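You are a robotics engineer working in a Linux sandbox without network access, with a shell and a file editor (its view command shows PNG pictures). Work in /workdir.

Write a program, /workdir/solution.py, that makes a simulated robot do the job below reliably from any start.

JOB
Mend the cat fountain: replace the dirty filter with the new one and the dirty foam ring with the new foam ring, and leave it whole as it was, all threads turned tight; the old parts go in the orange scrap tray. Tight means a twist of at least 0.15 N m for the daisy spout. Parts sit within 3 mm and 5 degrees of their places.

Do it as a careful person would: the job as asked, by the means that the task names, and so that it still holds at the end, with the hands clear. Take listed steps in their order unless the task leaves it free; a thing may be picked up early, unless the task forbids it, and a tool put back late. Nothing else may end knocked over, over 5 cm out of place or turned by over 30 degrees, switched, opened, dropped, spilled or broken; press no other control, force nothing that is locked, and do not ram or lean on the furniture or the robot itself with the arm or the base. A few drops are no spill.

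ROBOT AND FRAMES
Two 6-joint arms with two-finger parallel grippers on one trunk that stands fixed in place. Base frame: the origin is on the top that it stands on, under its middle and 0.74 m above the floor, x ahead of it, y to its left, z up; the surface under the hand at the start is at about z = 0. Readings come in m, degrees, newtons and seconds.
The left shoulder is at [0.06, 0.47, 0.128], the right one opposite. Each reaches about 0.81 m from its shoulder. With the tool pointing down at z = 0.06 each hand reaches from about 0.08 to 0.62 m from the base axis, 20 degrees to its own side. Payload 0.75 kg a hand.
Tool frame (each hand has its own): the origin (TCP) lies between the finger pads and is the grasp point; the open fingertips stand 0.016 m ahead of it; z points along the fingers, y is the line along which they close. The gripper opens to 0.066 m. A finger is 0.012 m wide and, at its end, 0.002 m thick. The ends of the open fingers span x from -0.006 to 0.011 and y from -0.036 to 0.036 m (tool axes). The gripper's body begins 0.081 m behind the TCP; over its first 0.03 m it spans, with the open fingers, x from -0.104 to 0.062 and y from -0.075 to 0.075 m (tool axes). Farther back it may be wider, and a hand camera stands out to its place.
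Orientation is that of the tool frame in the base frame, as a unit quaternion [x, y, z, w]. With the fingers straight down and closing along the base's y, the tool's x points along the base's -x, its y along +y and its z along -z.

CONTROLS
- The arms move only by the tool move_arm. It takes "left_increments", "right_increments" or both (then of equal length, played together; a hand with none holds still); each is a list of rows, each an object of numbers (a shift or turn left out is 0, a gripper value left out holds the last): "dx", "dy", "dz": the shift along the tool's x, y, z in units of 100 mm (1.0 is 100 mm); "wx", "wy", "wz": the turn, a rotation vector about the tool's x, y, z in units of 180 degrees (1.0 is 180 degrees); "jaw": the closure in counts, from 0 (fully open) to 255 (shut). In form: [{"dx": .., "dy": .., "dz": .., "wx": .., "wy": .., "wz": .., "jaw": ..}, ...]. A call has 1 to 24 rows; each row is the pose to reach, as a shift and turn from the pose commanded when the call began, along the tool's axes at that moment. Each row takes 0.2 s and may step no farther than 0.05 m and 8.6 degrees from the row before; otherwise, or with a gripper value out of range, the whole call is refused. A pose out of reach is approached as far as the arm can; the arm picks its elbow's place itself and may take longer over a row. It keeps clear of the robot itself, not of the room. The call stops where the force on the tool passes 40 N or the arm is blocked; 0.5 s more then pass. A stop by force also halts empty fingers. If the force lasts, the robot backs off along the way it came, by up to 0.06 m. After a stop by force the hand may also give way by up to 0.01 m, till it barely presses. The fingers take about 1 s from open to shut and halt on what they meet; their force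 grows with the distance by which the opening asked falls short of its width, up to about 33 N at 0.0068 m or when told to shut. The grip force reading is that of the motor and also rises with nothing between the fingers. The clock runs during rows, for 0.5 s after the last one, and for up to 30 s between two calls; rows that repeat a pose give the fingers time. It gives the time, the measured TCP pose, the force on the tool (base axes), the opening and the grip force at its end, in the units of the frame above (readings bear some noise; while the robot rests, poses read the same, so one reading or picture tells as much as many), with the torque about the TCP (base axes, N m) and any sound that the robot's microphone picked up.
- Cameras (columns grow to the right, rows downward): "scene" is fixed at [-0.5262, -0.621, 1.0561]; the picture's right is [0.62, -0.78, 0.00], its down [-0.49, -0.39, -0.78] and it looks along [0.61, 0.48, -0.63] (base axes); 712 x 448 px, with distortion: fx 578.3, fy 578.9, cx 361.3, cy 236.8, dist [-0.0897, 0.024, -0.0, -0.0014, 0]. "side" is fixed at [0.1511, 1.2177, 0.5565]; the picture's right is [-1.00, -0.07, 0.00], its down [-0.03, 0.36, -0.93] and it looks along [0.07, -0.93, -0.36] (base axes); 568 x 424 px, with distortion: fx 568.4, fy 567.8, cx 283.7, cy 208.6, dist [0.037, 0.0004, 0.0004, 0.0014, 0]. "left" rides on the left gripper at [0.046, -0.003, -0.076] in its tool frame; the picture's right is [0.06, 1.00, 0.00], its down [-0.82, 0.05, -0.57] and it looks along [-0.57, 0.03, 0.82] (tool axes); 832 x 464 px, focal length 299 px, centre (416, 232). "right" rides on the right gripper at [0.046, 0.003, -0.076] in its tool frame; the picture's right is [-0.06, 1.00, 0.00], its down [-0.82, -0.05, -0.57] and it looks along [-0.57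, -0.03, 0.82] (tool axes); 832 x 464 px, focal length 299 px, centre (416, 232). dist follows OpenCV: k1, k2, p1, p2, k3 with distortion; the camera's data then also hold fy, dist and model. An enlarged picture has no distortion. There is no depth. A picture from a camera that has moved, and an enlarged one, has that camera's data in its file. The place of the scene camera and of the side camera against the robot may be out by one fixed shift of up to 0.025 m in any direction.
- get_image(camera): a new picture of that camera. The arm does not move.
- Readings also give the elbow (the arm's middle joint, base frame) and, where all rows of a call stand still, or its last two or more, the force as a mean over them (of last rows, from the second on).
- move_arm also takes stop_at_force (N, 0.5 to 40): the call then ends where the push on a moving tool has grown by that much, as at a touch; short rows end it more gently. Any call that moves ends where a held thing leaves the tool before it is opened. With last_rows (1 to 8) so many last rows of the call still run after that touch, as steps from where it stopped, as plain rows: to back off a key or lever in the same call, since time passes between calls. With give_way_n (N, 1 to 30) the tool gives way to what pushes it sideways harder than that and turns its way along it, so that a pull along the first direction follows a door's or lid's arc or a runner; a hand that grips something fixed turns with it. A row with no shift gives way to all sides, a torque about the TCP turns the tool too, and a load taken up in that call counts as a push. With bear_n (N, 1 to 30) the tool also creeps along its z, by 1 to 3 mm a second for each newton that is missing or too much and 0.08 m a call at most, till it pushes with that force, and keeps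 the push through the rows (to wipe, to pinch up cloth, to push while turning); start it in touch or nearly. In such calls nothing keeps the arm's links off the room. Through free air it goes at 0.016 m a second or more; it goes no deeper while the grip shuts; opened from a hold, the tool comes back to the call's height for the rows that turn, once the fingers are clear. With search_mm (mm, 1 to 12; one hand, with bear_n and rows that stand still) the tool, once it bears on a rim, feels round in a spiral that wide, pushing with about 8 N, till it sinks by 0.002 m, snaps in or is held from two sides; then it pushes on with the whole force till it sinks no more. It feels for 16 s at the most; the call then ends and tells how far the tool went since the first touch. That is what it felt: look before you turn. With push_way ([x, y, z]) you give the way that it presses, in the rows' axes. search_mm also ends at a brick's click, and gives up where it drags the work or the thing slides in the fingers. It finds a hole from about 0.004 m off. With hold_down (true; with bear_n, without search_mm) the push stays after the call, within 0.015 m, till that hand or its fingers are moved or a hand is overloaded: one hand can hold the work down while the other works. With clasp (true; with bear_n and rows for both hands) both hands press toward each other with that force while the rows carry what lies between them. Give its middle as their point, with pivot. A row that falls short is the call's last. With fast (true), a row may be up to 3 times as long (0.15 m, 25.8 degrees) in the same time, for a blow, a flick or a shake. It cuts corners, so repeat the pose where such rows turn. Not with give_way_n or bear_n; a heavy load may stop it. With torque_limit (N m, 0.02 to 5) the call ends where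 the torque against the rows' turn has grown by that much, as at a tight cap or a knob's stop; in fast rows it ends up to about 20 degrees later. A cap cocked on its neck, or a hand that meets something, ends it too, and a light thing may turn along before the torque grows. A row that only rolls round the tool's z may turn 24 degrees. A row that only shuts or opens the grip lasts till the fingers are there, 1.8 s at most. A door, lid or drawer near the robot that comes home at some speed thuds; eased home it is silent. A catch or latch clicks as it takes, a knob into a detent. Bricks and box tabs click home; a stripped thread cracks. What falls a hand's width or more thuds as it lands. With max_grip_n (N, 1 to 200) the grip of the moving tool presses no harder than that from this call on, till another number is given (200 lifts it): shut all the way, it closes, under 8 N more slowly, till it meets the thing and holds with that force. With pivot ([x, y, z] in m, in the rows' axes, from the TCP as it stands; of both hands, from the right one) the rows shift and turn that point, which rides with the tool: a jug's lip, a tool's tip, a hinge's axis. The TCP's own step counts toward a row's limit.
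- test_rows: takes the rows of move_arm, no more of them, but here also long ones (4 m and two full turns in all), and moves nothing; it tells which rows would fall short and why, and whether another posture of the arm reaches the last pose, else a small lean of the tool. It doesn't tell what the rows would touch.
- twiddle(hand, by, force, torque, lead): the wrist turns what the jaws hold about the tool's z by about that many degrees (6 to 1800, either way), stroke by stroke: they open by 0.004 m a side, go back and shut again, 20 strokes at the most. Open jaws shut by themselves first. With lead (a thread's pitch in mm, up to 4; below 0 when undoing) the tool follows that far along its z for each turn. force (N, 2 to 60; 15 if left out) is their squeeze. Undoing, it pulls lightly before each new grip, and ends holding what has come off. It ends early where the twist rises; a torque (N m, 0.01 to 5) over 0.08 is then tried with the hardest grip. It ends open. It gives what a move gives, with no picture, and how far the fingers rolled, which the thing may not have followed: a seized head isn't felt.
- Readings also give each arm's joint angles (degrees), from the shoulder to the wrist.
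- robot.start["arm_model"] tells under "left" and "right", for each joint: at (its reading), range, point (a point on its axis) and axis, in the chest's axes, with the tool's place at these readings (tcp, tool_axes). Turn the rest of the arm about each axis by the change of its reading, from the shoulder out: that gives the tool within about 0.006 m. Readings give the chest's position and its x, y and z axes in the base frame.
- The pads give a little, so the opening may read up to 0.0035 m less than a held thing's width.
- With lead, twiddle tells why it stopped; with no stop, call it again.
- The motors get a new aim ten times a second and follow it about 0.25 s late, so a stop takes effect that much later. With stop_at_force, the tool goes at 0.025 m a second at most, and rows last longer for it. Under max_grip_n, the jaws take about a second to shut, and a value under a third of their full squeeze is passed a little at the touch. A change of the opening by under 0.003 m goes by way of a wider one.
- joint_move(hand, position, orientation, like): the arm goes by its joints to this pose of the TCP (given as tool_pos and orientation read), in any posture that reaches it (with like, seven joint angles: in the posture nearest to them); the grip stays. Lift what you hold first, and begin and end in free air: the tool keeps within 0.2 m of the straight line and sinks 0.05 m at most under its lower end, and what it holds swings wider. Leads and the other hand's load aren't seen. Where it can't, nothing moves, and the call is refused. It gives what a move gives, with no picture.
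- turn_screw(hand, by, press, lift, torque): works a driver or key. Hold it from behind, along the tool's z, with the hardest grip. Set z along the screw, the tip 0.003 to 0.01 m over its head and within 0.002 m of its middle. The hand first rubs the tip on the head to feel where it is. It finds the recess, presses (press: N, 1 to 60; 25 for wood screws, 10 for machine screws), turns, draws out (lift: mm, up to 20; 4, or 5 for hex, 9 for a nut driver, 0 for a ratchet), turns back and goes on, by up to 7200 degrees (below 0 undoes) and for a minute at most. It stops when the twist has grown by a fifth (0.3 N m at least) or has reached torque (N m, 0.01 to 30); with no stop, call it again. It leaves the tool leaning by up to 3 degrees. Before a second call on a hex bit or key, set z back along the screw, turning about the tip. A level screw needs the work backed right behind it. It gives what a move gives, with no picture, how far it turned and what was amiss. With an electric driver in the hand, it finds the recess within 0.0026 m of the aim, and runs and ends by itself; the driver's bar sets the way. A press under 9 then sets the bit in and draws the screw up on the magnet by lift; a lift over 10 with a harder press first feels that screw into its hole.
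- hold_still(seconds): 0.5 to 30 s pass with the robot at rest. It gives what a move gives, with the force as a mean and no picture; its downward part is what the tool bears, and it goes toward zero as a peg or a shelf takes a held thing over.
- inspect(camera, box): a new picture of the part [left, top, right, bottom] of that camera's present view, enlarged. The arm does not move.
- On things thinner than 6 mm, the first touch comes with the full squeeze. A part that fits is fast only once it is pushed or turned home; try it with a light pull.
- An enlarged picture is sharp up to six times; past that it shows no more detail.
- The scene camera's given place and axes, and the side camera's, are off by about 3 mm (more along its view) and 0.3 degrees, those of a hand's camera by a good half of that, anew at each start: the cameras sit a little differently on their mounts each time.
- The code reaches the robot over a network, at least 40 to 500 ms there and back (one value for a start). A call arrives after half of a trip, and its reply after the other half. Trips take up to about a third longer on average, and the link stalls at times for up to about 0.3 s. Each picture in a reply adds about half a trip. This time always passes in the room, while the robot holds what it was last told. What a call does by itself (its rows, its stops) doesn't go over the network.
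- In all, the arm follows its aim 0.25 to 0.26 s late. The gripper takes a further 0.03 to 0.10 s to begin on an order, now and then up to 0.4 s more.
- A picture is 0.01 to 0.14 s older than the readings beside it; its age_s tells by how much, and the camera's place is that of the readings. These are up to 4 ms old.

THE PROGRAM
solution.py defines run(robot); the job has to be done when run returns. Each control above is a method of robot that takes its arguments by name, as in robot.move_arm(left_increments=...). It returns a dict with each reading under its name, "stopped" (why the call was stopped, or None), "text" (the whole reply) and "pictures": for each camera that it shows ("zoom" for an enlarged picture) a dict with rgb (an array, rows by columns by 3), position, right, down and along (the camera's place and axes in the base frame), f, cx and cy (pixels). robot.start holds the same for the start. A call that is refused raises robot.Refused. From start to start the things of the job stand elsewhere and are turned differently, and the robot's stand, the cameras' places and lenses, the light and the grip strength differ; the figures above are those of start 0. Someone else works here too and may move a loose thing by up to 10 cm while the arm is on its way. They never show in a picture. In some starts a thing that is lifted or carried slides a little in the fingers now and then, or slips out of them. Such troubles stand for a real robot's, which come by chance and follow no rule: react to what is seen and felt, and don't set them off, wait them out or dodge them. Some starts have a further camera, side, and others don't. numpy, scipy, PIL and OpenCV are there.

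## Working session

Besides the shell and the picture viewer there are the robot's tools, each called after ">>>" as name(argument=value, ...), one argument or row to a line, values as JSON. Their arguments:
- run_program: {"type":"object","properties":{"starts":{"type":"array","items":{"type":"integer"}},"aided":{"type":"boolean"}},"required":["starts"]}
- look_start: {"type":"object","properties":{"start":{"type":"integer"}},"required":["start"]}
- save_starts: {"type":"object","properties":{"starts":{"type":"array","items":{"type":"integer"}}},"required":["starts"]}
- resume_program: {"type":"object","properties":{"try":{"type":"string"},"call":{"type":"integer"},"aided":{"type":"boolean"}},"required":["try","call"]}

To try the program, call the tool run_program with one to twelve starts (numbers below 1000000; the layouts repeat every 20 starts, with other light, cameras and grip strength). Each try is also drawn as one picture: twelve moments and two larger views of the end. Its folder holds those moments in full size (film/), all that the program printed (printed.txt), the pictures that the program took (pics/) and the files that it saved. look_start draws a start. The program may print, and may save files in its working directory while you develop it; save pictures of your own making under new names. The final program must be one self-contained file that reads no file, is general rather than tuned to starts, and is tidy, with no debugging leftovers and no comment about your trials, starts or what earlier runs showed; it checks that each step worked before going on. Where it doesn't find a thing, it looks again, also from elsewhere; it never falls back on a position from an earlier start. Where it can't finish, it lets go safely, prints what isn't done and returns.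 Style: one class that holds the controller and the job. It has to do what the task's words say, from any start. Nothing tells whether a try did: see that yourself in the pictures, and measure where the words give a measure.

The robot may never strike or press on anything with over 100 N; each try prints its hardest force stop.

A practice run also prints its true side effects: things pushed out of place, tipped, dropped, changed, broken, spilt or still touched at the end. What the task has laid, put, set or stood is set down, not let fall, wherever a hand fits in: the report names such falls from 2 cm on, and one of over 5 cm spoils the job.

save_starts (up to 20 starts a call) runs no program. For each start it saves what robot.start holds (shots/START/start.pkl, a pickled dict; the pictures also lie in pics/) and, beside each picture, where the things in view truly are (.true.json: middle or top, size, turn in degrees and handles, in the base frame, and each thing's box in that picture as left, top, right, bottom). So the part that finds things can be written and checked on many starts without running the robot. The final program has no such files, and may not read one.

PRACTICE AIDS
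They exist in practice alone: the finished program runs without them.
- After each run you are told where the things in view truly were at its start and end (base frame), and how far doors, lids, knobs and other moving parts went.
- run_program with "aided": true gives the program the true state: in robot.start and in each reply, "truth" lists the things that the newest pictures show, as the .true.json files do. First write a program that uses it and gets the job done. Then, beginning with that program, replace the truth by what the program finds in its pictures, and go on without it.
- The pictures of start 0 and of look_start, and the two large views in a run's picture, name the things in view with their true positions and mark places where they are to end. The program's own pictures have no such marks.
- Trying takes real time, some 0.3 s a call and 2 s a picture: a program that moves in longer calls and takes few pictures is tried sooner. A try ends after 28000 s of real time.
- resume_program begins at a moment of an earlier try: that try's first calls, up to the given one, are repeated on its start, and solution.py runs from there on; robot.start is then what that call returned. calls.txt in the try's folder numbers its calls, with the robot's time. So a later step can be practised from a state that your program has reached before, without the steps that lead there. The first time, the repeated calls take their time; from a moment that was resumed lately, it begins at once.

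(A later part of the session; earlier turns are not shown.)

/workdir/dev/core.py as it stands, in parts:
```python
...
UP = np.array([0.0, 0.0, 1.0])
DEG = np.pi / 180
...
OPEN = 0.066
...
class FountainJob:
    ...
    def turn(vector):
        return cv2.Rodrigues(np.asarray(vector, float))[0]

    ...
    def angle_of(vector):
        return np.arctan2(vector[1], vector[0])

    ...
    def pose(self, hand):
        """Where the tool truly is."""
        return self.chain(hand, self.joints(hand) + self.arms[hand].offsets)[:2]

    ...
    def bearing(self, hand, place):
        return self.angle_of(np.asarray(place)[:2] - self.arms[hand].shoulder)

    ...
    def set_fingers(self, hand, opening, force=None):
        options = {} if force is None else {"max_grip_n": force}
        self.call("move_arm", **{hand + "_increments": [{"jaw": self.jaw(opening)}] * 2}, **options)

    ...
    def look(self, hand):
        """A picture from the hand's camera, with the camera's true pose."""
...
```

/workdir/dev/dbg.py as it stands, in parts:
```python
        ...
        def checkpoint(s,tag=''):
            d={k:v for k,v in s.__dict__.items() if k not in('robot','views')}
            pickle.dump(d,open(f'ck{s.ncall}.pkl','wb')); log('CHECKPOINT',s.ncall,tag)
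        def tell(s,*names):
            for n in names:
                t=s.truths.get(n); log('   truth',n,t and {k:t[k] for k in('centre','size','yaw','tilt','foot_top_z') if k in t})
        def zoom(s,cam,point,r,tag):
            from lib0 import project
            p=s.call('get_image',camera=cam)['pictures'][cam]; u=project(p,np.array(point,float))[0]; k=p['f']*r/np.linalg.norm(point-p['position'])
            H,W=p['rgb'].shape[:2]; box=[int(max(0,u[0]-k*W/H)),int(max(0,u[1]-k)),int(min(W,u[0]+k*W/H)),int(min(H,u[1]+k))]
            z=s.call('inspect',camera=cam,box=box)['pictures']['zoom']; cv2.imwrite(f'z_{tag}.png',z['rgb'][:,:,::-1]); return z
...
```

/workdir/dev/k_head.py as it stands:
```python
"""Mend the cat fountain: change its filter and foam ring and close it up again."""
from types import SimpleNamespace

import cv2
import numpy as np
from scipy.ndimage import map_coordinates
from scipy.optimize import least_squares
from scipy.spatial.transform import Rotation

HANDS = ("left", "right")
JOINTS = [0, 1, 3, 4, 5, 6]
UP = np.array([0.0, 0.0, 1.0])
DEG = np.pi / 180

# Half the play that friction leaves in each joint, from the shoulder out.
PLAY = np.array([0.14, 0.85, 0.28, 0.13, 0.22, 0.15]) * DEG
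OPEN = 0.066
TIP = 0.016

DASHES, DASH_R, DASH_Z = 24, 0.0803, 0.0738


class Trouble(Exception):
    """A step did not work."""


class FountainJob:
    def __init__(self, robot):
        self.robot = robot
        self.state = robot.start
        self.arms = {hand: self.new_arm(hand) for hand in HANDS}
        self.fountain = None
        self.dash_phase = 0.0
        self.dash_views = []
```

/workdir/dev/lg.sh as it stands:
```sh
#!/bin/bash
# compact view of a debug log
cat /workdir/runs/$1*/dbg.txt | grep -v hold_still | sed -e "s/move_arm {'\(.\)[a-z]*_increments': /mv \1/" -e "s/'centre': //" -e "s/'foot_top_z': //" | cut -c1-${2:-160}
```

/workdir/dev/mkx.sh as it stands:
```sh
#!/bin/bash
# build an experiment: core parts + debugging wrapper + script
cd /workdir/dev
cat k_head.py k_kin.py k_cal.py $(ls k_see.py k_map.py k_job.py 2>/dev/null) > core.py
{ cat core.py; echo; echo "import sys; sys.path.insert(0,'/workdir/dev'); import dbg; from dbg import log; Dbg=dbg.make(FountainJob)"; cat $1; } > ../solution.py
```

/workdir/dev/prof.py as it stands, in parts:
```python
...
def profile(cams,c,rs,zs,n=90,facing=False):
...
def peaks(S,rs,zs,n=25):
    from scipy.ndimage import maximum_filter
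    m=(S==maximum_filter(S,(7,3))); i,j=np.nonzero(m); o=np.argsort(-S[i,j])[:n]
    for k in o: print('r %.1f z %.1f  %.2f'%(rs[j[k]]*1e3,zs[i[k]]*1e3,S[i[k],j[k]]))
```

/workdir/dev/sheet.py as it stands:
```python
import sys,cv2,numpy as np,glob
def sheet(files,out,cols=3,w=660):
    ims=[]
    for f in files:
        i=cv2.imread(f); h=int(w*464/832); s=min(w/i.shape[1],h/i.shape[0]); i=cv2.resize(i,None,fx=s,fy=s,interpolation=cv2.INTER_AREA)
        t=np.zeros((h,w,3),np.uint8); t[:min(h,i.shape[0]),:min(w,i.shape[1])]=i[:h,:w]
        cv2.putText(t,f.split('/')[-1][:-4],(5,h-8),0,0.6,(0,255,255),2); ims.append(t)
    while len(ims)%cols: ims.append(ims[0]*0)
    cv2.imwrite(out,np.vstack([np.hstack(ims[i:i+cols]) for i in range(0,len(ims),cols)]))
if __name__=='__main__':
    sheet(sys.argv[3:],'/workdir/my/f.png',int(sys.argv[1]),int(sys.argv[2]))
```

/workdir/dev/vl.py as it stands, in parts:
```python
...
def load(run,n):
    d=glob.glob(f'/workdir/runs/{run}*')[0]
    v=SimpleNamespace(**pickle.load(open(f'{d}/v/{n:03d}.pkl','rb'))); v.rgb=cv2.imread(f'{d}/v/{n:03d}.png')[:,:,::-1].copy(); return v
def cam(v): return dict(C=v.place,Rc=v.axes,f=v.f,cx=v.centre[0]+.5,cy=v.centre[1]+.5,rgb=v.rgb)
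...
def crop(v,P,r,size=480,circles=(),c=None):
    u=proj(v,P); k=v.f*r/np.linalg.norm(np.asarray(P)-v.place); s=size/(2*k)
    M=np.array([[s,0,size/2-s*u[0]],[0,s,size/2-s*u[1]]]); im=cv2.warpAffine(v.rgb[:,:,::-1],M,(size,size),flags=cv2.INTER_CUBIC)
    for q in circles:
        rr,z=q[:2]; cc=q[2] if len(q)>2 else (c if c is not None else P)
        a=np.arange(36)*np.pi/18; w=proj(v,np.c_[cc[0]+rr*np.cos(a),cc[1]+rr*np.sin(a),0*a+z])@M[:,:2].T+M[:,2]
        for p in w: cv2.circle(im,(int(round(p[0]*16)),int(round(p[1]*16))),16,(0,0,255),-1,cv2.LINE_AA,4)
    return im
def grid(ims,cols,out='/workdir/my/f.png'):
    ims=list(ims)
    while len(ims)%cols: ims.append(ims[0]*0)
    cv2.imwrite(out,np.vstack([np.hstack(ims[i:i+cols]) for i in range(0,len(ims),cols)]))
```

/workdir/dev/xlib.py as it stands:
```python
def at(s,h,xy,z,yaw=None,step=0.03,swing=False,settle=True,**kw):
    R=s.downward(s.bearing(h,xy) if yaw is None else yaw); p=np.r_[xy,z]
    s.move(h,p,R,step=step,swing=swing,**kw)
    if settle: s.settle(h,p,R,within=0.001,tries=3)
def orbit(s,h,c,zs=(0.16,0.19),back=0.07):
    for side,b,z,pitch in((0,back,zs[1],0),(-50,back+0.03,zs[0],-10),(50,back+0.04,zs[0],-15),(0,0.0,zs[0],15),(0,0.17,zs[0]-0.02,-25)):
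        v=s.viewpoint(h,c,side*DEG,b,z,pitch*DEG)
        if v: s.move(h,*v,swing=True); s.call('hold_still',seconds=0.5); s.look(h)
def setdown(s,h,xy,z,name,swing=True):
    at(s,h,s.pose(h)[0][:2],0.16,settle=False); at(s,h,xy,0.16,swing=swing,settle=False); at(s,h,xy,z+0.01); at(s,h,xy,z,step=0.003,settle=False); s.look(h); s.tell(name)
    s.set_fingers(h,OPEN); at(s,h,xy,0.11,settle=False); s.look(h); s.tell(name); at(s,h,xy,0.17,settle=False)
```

```bash
cd /workdir; bash dev/lg.sh 009 170 | grep -E "truth|look|grip|CHECK"; ls runs/009_start3/v/*.png | xargs -n1 basename | tr '\n' ' '; python dev/sheet.py 4 490 runs/009_start3/v/*.png runs/009_start3/z_*.png
```

```text
#164 look left
#167 t=278 mv l2, 'max_grip_n': 20} p [236.8  99.5  80.9] tilt [-0.4  0.3] yaw -65 F [1.3, -1.2, 6.1] Mz -0.02 gap 26.6 18.9 
#168 look left
#170 look left
   truth filter cage {[0.237, 0.094, 0.123], 'size': [0.063, 0.063, 0.044], 'yaw': -87.0, 'tilt': 0, [0.101, 0.145]}
   truth dirty filter {[0.238, 0.094, 0.055], 'size': [0.056, 0.056, 0.014], 'yaw': -87.0, 'tilt': 0, [0.048, 0.062]}
#179 look left
   truth filter cage {[0.204, 0.264, 0.024], 'size': [0.063, 0.063, 0.044], 'yaw': -77.0, 'tilt': 1, [0.001, 0.046]}
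#182 look left
   truth filter cage {[0.206, 0.263, 0.022], 'size': [0.063, 0.063, 0.044], 'yaw': -77.0, 'tilt': 0, [0.0, 0.044]}
CHECKPOINT 183 
#186 look left
#189 look left
#192 look left
#195 look left
#200 look left
#201 t=320 mv l2, 'max_grip_n': 10} p [237.   99.3  65. ] tilt [-0.2  0.3] yaw -65 F [2.0, -2.5, 7.7] Mz -0.03 gap 54.2 7.7 
#202 look left
#204 look left
   truth dirty filter {[0.237, 0.094, 0.126], 'size': [0.056, 0.056, 0.014], 'yaw': -85.0, 'tilt': 0, [0.119, 0.133]}
   truth dirty foam ring {[0.237, 0.094, 0.039], 'size': [0.052, 0.052, 0.018], 'yaw': -87.0, 'tilt': 0, [0.03, 0.048]}
#214 look left
   truth dirty filter {[0.299, -0.037, 0.009], 'size': [0.056, 0.056, 0.014], 'yaw': -85.0, 'tilt': 0, [0.002, 0.016]}
#217 look left
   truth dirty filter {[0.299, -0.037, 0.007], 'size': [0.056, 0.056, 0.014], 'yaw': -85.0, 'tilt': 0, [0.0, 0.014]}
CHECKPOINT 218 
#221 look left
#224 look left
#227 look left
#230 look left
#235 look left
#236 t=366 mv l2, 'max_grip_n': 8} p [236.8  99.5  53.2] tilt [-0.2  0.3] yaw -65 F [1.8, -3.0, 0.4] Mz 0.01 gap 50.7 7.5 
#237 look left
#239 look left
   truth dirty foam ring {[0.237, 0.093, 0.121], 'size': [0.052, 0.052, 0.018], 'yaw': -85.0, 'tilt': 0, [0.111, 0.13]}
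#249 look left
   truth dirty foam ring {[0.208, -0.065, 0.01], 'size': [0.052, 0.052, 0.018], 'yaw': -95.0, 'tilt': 1, [0.0, 0.019]}
#252 look left
   truth dirty foam ring {[0.208, -0.065, 0.009], 'size': [0.052, 0.052, 0.018], 'yaw': -94.0, 'tilt': 0, [0.0, 0.018]}
#256 look left
#259 look left
#262 look left
#265 look left
CHECKPOINT 265 
164.png 168.png 170.png 179.png 182.png 186.png 189.png 192.png 195.png 200.png 202.png 204.png 214.png 217.png 221.png 224.png 227.png 230.png 235.png 237.png 239.png 249.png 252.png 256.png 259.png 262.png 265.png 
```

View /workdir/my/f.png

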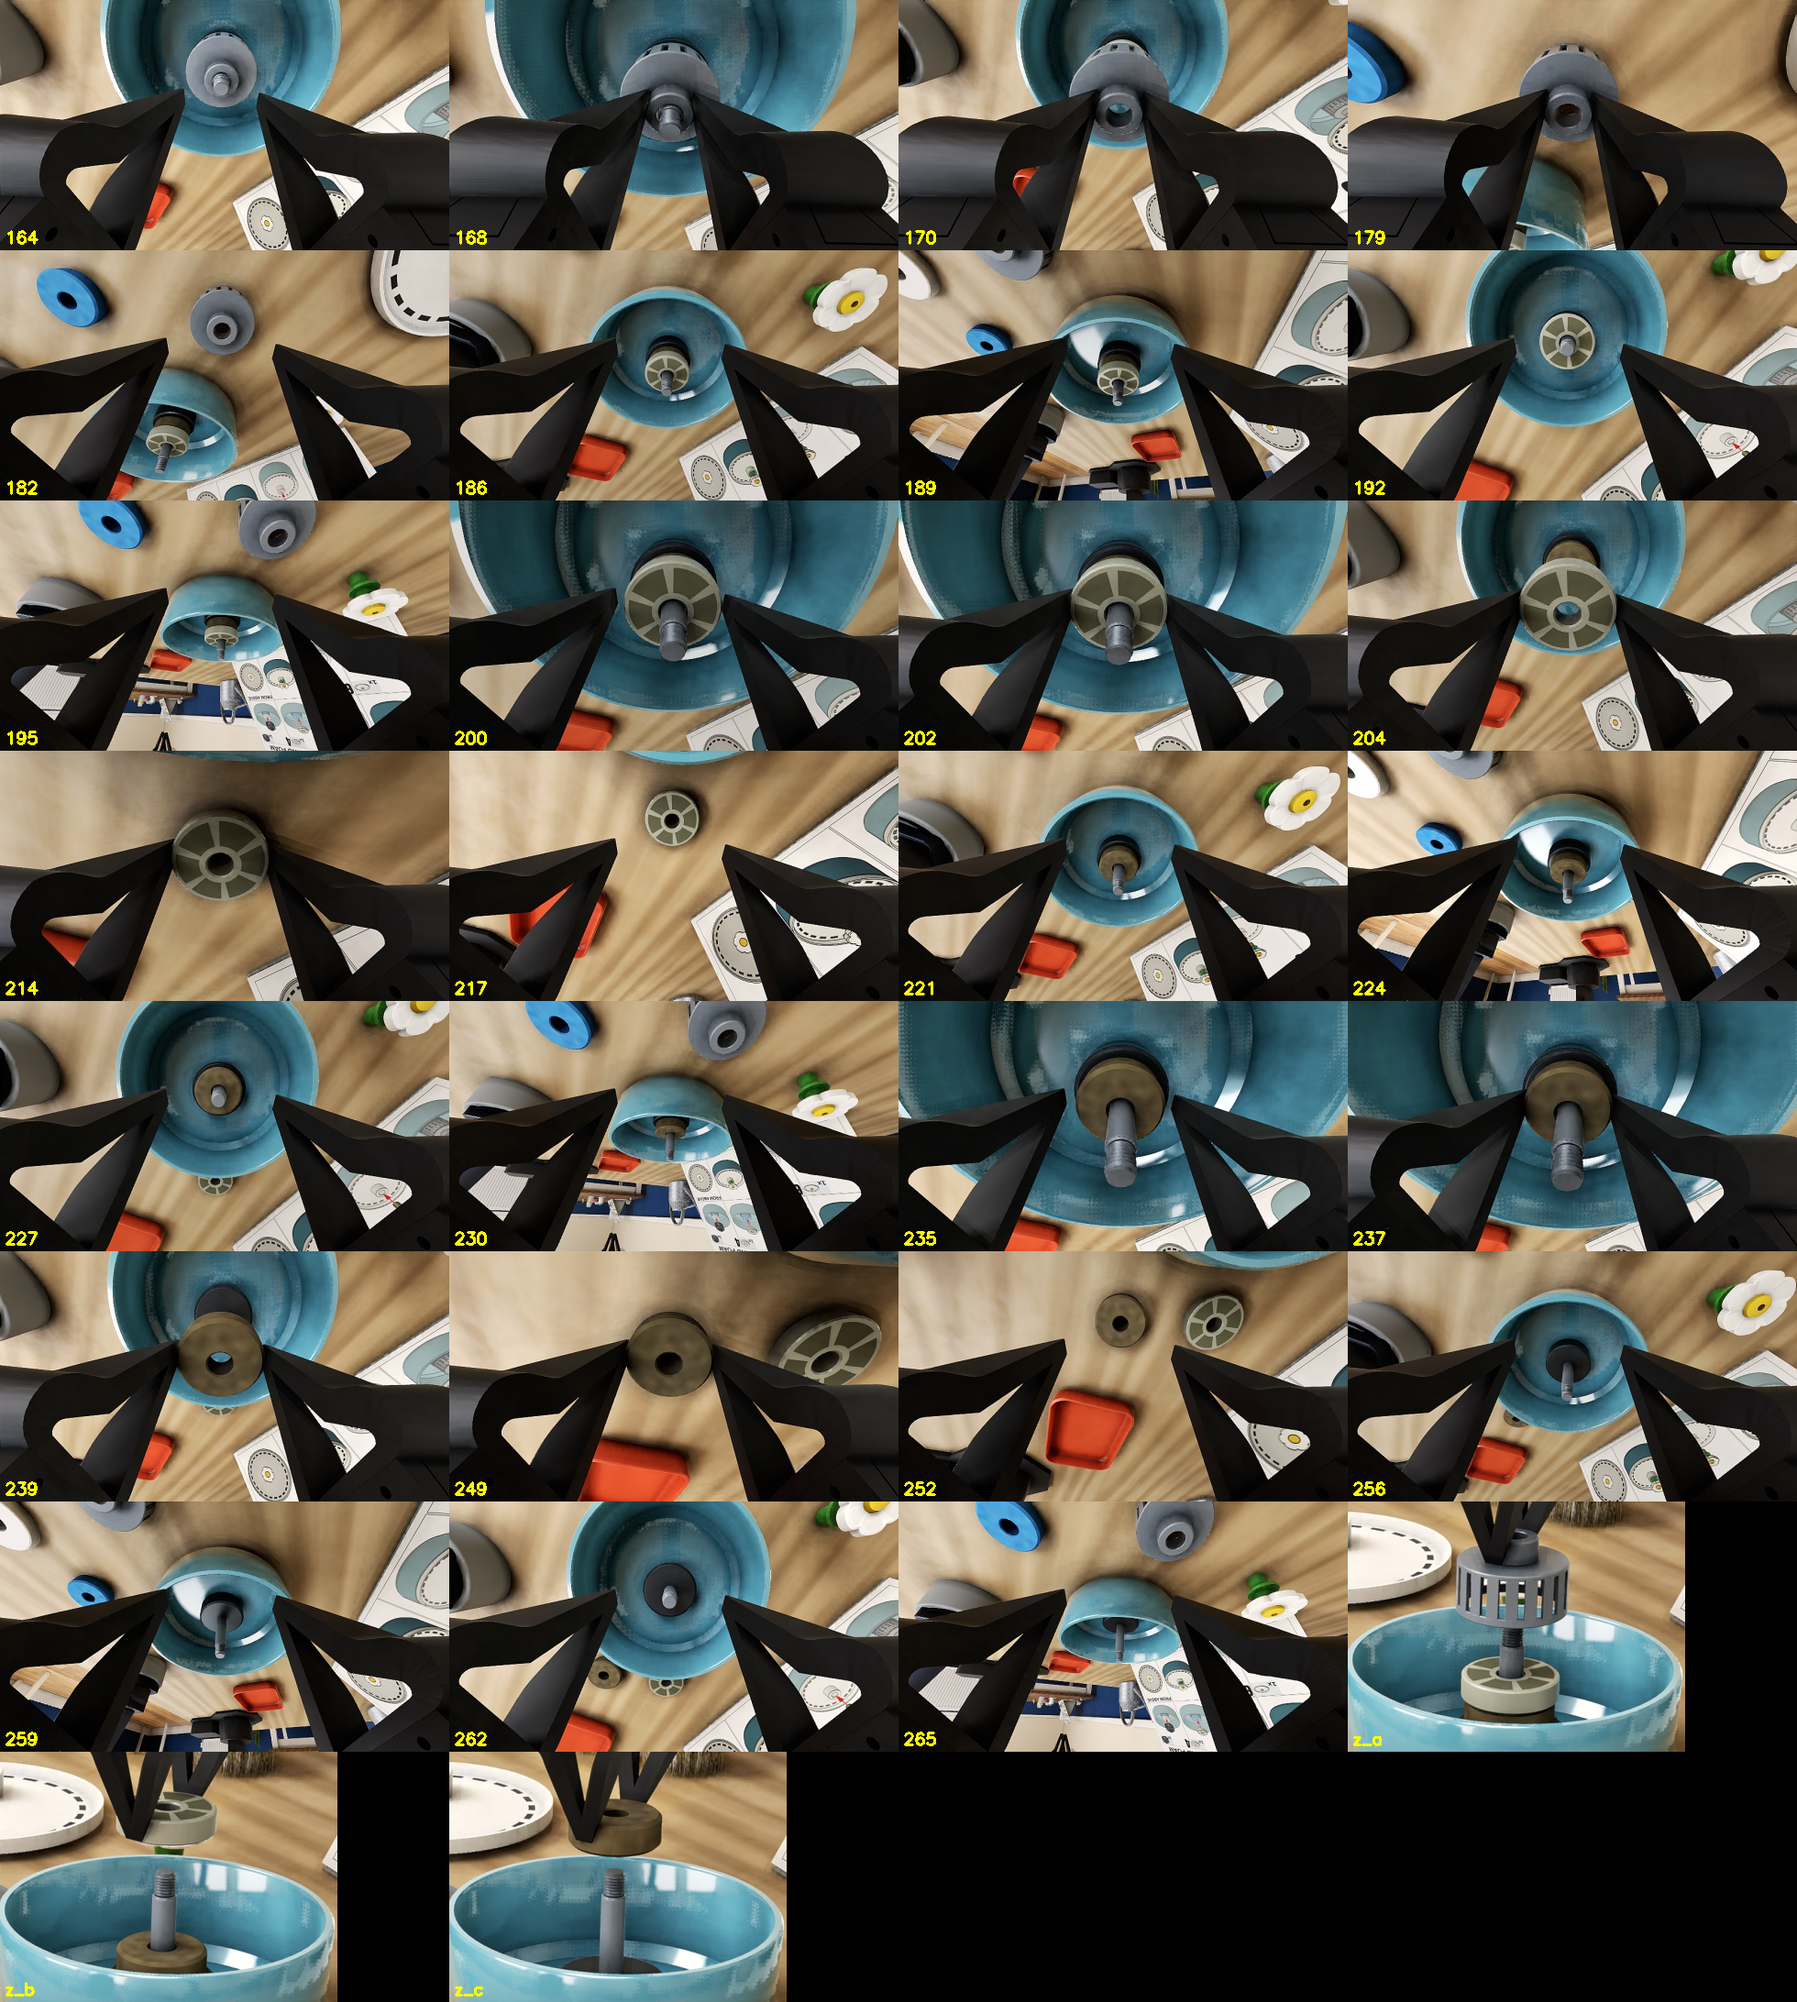

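```bash
cd /workdir/dev; cat > b2.py <<'EOF'
from vl import *
import prof
ck=pickle.load(open('/workdir/runs/008_start3/ck154.pkl','rb')); c=ck['arms']['left'].fountain; print(c)
def go(ns,rs,zs,c,run='009',n=10):
    vs=[load(run,k) for k in ns]; best=None
    for dx in (-.001,-.0005,0,.0005,.001):
      for dy in (-.001,-.0005,0,.0005,.001):
        S=prof.profile([cam(v) for v in vs],c+[dx,dy],rs[::2],zs[::2],n=30) 
        if best is None or S.max()>best[0]: best=(S.max(),dx,dy)
    print(ns,best); S=prof.profile([cam(v) for v in vs],c+best[1:],rs,zs); prof.peaks(S,rs,zs,n)
rs=np.arange(0.002,0.036,0.0003); zs=np.arange(0.02,0.1,0.0005)
go((186,189,192,195,200),rs,zs,c); go((221,224,227,230,235),rs,zs,c); go((256,259,262,265),rs,zs,c)
ims=[crop(load('009',n),np.r_[c,z],r) for n,z,r in((200,.07,.04),(235,.06,.04),(259,.06,.05),(262,.07,.04))]
for n,r in((170,.04),(204,.04),(239,.04)):
    v=load('009',n); ims.append(crop(v,v.tcp+v.tool[:,2]*0.01,r))
v=load('008',131); ims.append(crop(v,v.tcp+v.tool[:,2]*0.01,0.04))
grid(ims,4)
EOF
python b2.py
```

```text
[0.2365 0.0986]
(186, 189, 192, 195, 200) (np.float64(4.4594423665700145), 0, 0.001)
r 27.8 z 61.0  4.45
r 26.9 z 62.5  4.28
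r 24.8 z 62.0  3.99
r 8.6 z 62.5  3.64
r 4.7 z 94.5  3.38
r 28.1 z 50.0  3.05
r 11.9 z 62.0  3.05
r 31.7 z 30.0  2.61
r 30.2 z 54.0  2.36
r 30.8 z 32.5  2.28
(221, 224, 227, 230, 235) (np.float64(3.804899873303763), -0.0005, 0)
r 26.0 z 46.0  3.75
r 5.0 z 93.5  2.85
r 31.1 z 30.0  2.73
r 24.2 z 48.0  2.72
r 31.7 z 28.0  2.68
r 8.6 z 47.5  2.65
r 26.9 z 33.5  2.43
r 27.2 z 36.5  2.28
r 29.0 z 28.0  2.14
r 29.0 z 38.0  2.05
(256, 259, 262, 265) (np.float64(4.045893401573523), 0.001, 0.0005)
r 31.1 z 28.5  4.02
r 29.6 z 30.5  3.77
r 4.4 z 94.0  3.12
r 5.6 z 94.5  2.69
r 7.4 z 80.5  1.77
r 2.0 z 90.5  1.59
r 6.5 z 79.0  1.58
r 34.4 z 33.5  1.48
r 7.7 z 31.5  1.48
r 3.5 z 99.5  1.43
```

View /workdir/my/f.png

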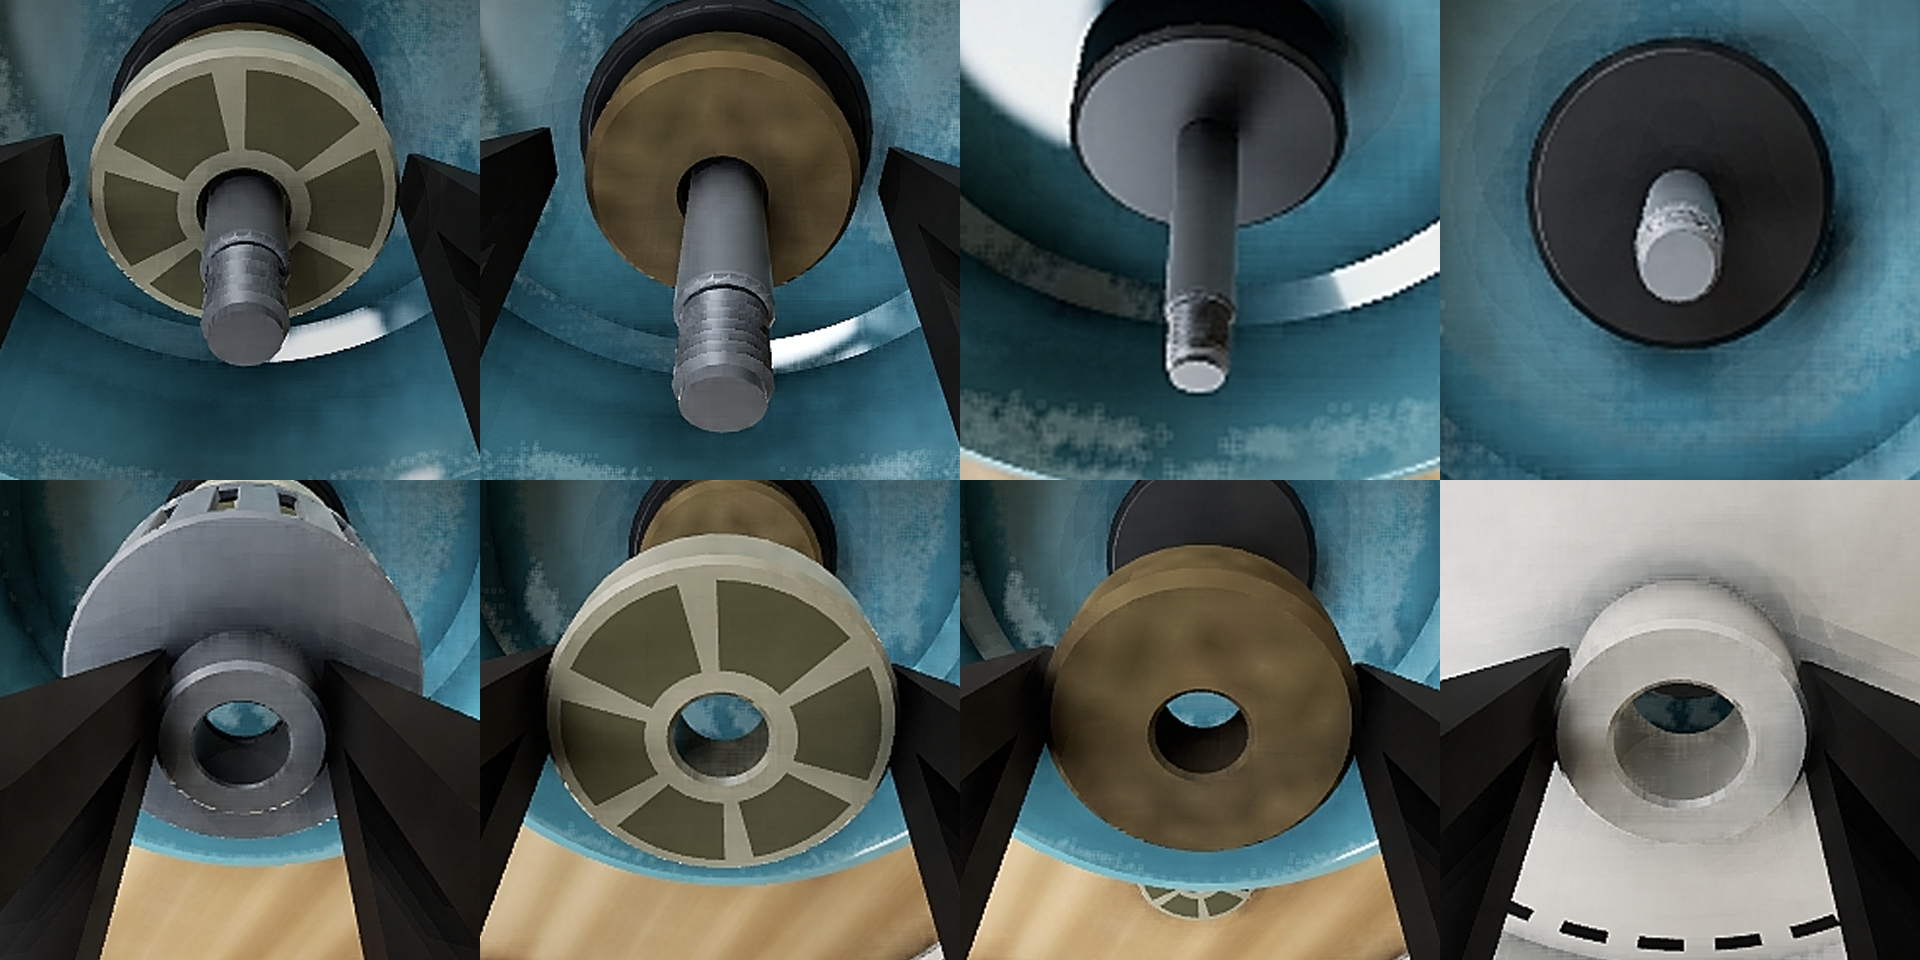

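```bash
cd /workdir/dev; cat >> xlib.py <<'EOF'
def t2a(s,h,name):
    a=s.arms[h]; f=np.array(s.truths['cat fountain']['centre'][:2]); p=np.array(s.truths[name]['centre'][:2])
    d=s.angle_of(a.fountain-a.shoulder)-s.angle_of(f-a.shoulder)
    return a.shoulder+s.turn(UP*d)[:2,:2]@(p-a.shoulder)
EOF
cat > x6.py <<'EOF'
def run(robot):
    s=Dbg(robot,'/workdir/runs/009_start3/ck265.pkl'); h='left'; c=s.arms[h].fountain
    for name,zg,force,foot,hi,op in (('new foam ring',0.021,8,0.030,0.15,OPEN),('new filter',0.019,10,0.048,0.15,OPEN),('filter cage',0.047,20,0.035,0.17,0.045),('drinking dish',0.041,200,0.064,0.19,0.06)):
        p=t2a(s,h,name); at(s,h,s.pose(h)[0][:2],0.17,settle=False); at(s,h,p,0.17,swing=True,settle=False); s.look(h); at(s,h,p,zg+0.04); s.look(h); at(s,h,p,zg,step=0.01); s.set_fingers(h,0,force); z0=s.pose(h)[0][2]; s.look(h)
        at(s,h,p,hi,settle=False); s.look(h); at(s,h,c,hi,swing=True,settle=False); at(s,h,c,z0+0.101); s.look(h); s.tell(name)
        at(s,h,c,z0+foot+0.001,step=0.004,settle=False); s.look(h); s.tell(name); s.set_fingers(h,op); at(s,h,c,0.16,settle=False); s.set_fingers(h,OPEN); s.look(h); s.tell(name,'cat fountain')
    name='daisy spout'; p=t2a(s,h,name); at(s,h,c,0.18,settle=False); at(s,h,p,0.18,swing=True,settle=False); s.look(h); at(s,h,p,0.1); s.look(h); at(s,h,p,0.055,step=0.01); s.set_fingers(h,0,15); z0=s.pose(h)[0][2]; s.look(h)
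    at(s,h,p,0.19,settle=False); s.look(h); y=s.bearing(h,c)+150*DEG; at(s,h,c,0.19,swing=True,settle=False); at(s,h,c,0.19,yaw=y);  at(s,h,c,z0+0.11,yaw=y); s.look(h); s.tell(name); s.zoom('side',np.r_[c,0.12],0.05,'a')
    s.checkpoint()
EOF
cat xlib.py x6.py > x.py; bash mkx.sh x.py
```

```text
(no output)
```

>>> resume_program(
  try="009_start3",
  call=265,
  aided=true,
)

```text
start 3: the program crashed; ended at 411 s after 9 calls; force stops 2, the hardest at 46 N; side effects: fount foam is still touched; picture: runs/010_start3/film.png
truly, at the start (base frame, m): cat fountain middle [0.238, 0.094, 0.047], turned -87.0 degrees; new foam ring middle [0.076, 0.19, 0.009], turned -86.0 degrees; new filter middle [0.068, 0.289, 0.007], turned -86.0 degrees; drinking dish middle [0.238, 0.094, 0.084], turned -87.0 degrees; daisy spout middle [0.238, 0.094, 0.111], turned -87.0 degrees; orange scrap tray top [0.21, -0.26, 0.004], turned -90.0 degrees; leaflet middle [0.54, 0.017, 0.133], turned -102.0 degrees; orange scrap tray middle [0.21, -0.26, 0.013], turned -90.0 degrees; small scrubbing brush middle [0.579, 0.503, 0.042], turned -75.0 degrees
truly, at the end (base frame, m): cat fountain middle [0.266, 0.1, 0.047], turned -88.0 degrees; new foam ring middle [0.076, 0.186, 0.009], turned -84.0 degrees; new filter middle [0.068, 0.289, 0.007], turned -86.0 degrees; filter cage middle [0.204, 0.264, 0.022], turned -77.0 degrees; drinking dish middle [0.337, 0.464, 0.02], turned -22.0 degrees; daisy spout middle [0.362, 0.254, 0.03], turned -143.0 degrees; dirty filter middle [0.299, -0.037, 0.007], turned -86.0 degrees; dirty foam ring middle [0.266, 0.1, 0.039], turned -82.0 degrees; orange scrap tray top [0.21, -0.26, 0.004], turned -90.0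 degrees; orange scrap tray middle [0.21, -0.26, 0.013], turned -90.0 degrees; watering can middle [0.59, -0.46, 0.106], turned -90.0 degrees
Traceback (most recent call last):
  File "solution.py", line 439, in run
    p=t2a(s,h,name); at(s,h,s.pose(h)[0][:2],0.17,settle=False); at(s,h,p,0.17,swing=True,settle=False); s.look(h); at(s,h,p,zg+0.04); s.look(h); at(s,h,p,zg,step=0.01); s.set_fingers(h,0,force); z0=s.pose(h)[0][2]; s.look(h)
                                                                                                                                                  ~~^^^^^^^^^^^^^^^^^^^^
  File "solution.py", line 423, in at
    s.move(h,p,R,step=step,swing=swing,**kw)
    ~~~~~~^^^^^^^^^^^^^^^^^^^^^^^^^^^^^^^^^^
  File "solution.py", line 205, in move
    raise Trouble(f"the {hand} hand met something: {stopped}")
<run_path>.Trouble: the left hand met something: stopped in row 7 (left hand): the force on the tool passed its limit at 46 N (the readings are from after the stop); the commanded pose is now the measured one
```

```bash
cd /workdir; bash dev/lg.sh 010 170 | grep -B1 -E "look" | grep -v '^--' | grep -v look; bash dev/lg.sh 010 170 | grep -E "truth|CHECK";  python dev/sheet.py 7 280 runs/010_start3/v/*.png runs/010_start3/z_*.png
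```

```text
#267 t=403 mv l14} p [120.7 395.8 180.5] tilt [ 14.  -21.5] yaw -53 F [-4.9, -0.1, -7.0] Mz -0.1 gap 66.1 0.3 {'left hand out of reach, approached as far as the arm can':
#272 t=409 mv l1} p [ 58.6 188.2  62.4] tilt [-0.1 -0.3] yaw -91 F [-1.2, -10.0, -3.6] Mz 0.03 gap 66.1 0.1 {'stops so far': '1, the hardest at 46 N'}[ WARN:0@0.076] global loadsave.cpp:275 findDecoder imread_('runs/010_start3/z_*.png'): can't open/read file: check file path/integrity
Traceback (most recent call last):
  File "/workdir/dev/sheet.py", line 11, in <module>
    sheet(sys.argv[3:],'/workdir/my/f.png',int(sys.argv[1]),int(sys.argv[2]))
    ~~~~~^^^^^^^^^^^^^^^^^^^^^^^^^^^^^^^^^^^^^^^^^^^^^^^^^^^^^^^^^^^^^^^^^^^^
  File "/workdir/dev/sheet.py", line 5, in sheet
    i=cv2.imread(f); h=int(w*464/832); s=min(w/i.shape[1],h/i.shape[0]); i=cv2.resize(i,None,fx=s,fy=s,interpolation=cv2.INTER_AREA)
                                               ^^^^^^^
AttributeError: 'NoneType' object has no attribute 'shape'
```

View /workdir/my/f.png

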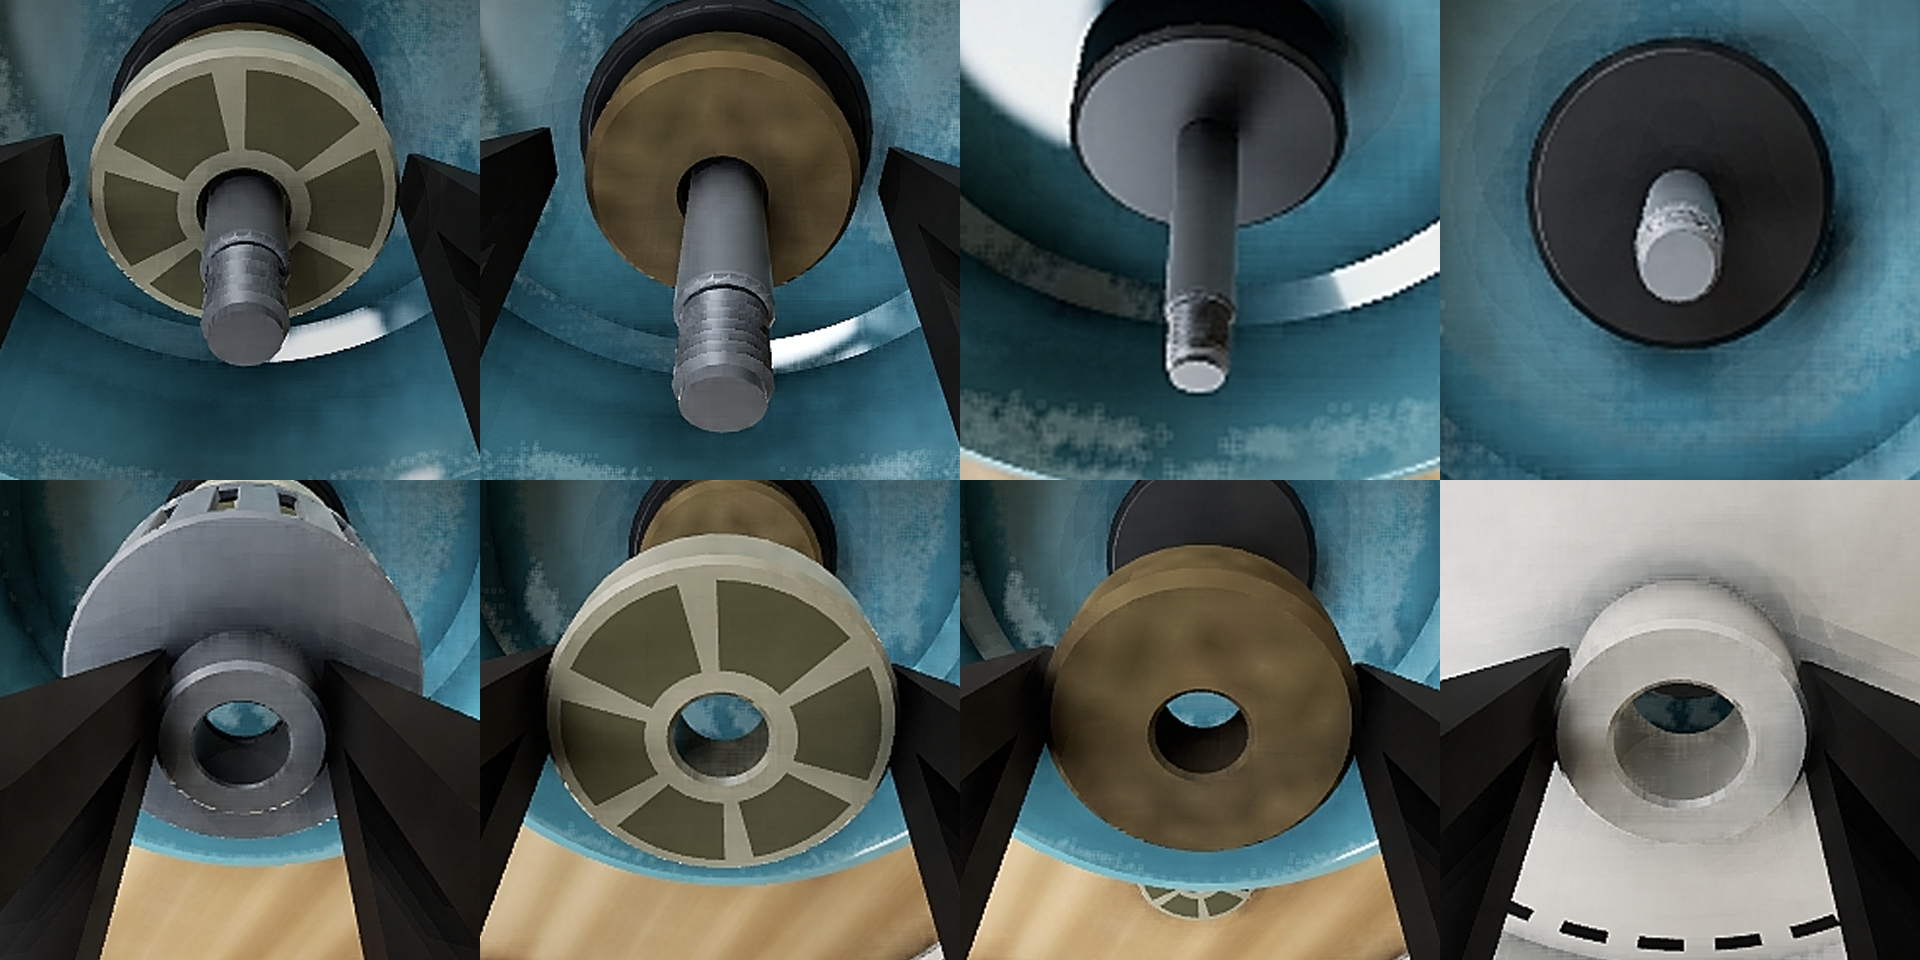

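```bash
cd /workdir; cat runs/010_start3/dbg.txt | cut -c1-330; tail -15 runs/010_start3/calls.txt; tail -3 runs/009_start3/calls.txt; cat runs/010_start3/printed.txt | head
```

```text
#266 t=402 move_arm {'left_increments': 9} p [118.1 396.8 180.5] tilt [ 13.  -22.8] yaw -53 F [1.3, 1.5, -4.7] Mz -0.19 gap 66.1 0.1 {'left hand out of reach, approached as far as the arm can': "row 2 (row 2: the arm can't take that pose from this posture; short by 0.005 m and 2.0 degrees)", 'stops so far': '1, the hardest at 46
#267 t=403 move_arm {'left_increments': 14} p [120.7 395.8 180.5] tilt [ 14.  -21.5] yaw -53 F [-4.9, -0.1, -7.0] Mz -0.1 gap 66.1 0.3 {'left hand out of reach, approached as far as the arm can': "row 1 (row 1: the arm can't take that pose from this posture; short by 0.007 m and 1.0 degrees)", 'stops so far': '1, the hardest at 
#268 look left
#269 t=406 move_arm {'left_increments': 14} p [ 57.  192.1  57.8] tilt [0.7 1. ] yaw -91 F [1.0, 10.1, -1.4] Mz -0.02 gap 66.1 0.1 {'stops so far': '1, the hardest at 46 N'}
#270 t=407 move_arm {'left_increments': 1} p [ 56.7 190.9  58.5] tilt [0.2 0.9] yaw -91 F [-1.7, -0.7, -7.1] Mz -0.04 gap 66.1 0.0 {'stops so far': '1, the hardest at 46 N'}
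#271 t=408 move_arm {'left_increments': 1} p [ 57.5 188.4  61. ] tilt [-0.1 -0. ] yaw -91 F [-0.1, -0.6, -7.2] Mz -0.05 gap 66.1 0.1 {'stops so far': '1, the hardest at 46 N'}
#272 t=409 move_arm {'left_increments': 1} p [ 58.6 188.2  62.4] tilt [-0.1 -0.3] yaw -91 F [-1.2, -10.0, -3.6] Mz 0.03 gap 66.1 0.1 {'stops so far': '1, the hardest at 46 N'}
#273 look left
#274 t=411 move_arm {'left_increments': 7} p [ 59.1 184.8  33.3] tilt [-0.  -1.5] yaw -89 F [-0.2, 2.9, 2.6] Mz -0.05 gap 65.7 0.1 {'stopped': 'stopped in row 7 (left hand): the force on the tool passed its limit at 46 N (the readings are from after the stop); the commanded pose is now the measured one', 'stops so far': '2, the 
260 394.9 s move_arm
261 396.0 s hold_still
262 396.2 s get_image
263 399.3 s move_arm
264 400.4 s hold_still
265 400.5 s get_image
266 401.7 s move_arm
267 402.6 s move_arm
268 402.7 s get_image
269 406.5 s move_arm
270 407.3 s move_arm
271 408.2 s move_arm
272 409.0 s move_arm
273 409.1 s get_image
274 411.4 s move_arm
263 401.8 s move_arm
264 402.9 s hold_still
265 403.0 s get_image
Traceback (most recent call last):
  File "solution.py", line 439, in run
    p=t2a(s,h,name); at(s,h,s.pose(h)[0][:2],0.17,settle=False); at(s,h,p,0.17,swing=True,settle=False); s.look(h); at(s,h,p,zg+0.04); s.look(h); at(s,h,p,zg,step=0.01); s.set_fingers(h,0,force); z0=s.pose(h)[0][2]; s.look(h)
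                                                                                                                                                  ~~^^^^^^^^^^^^^^^^^^^^
  File "solution.py", line 423, in at
    s.move(h,p,R,step=step,swing=swing,**kw)
```

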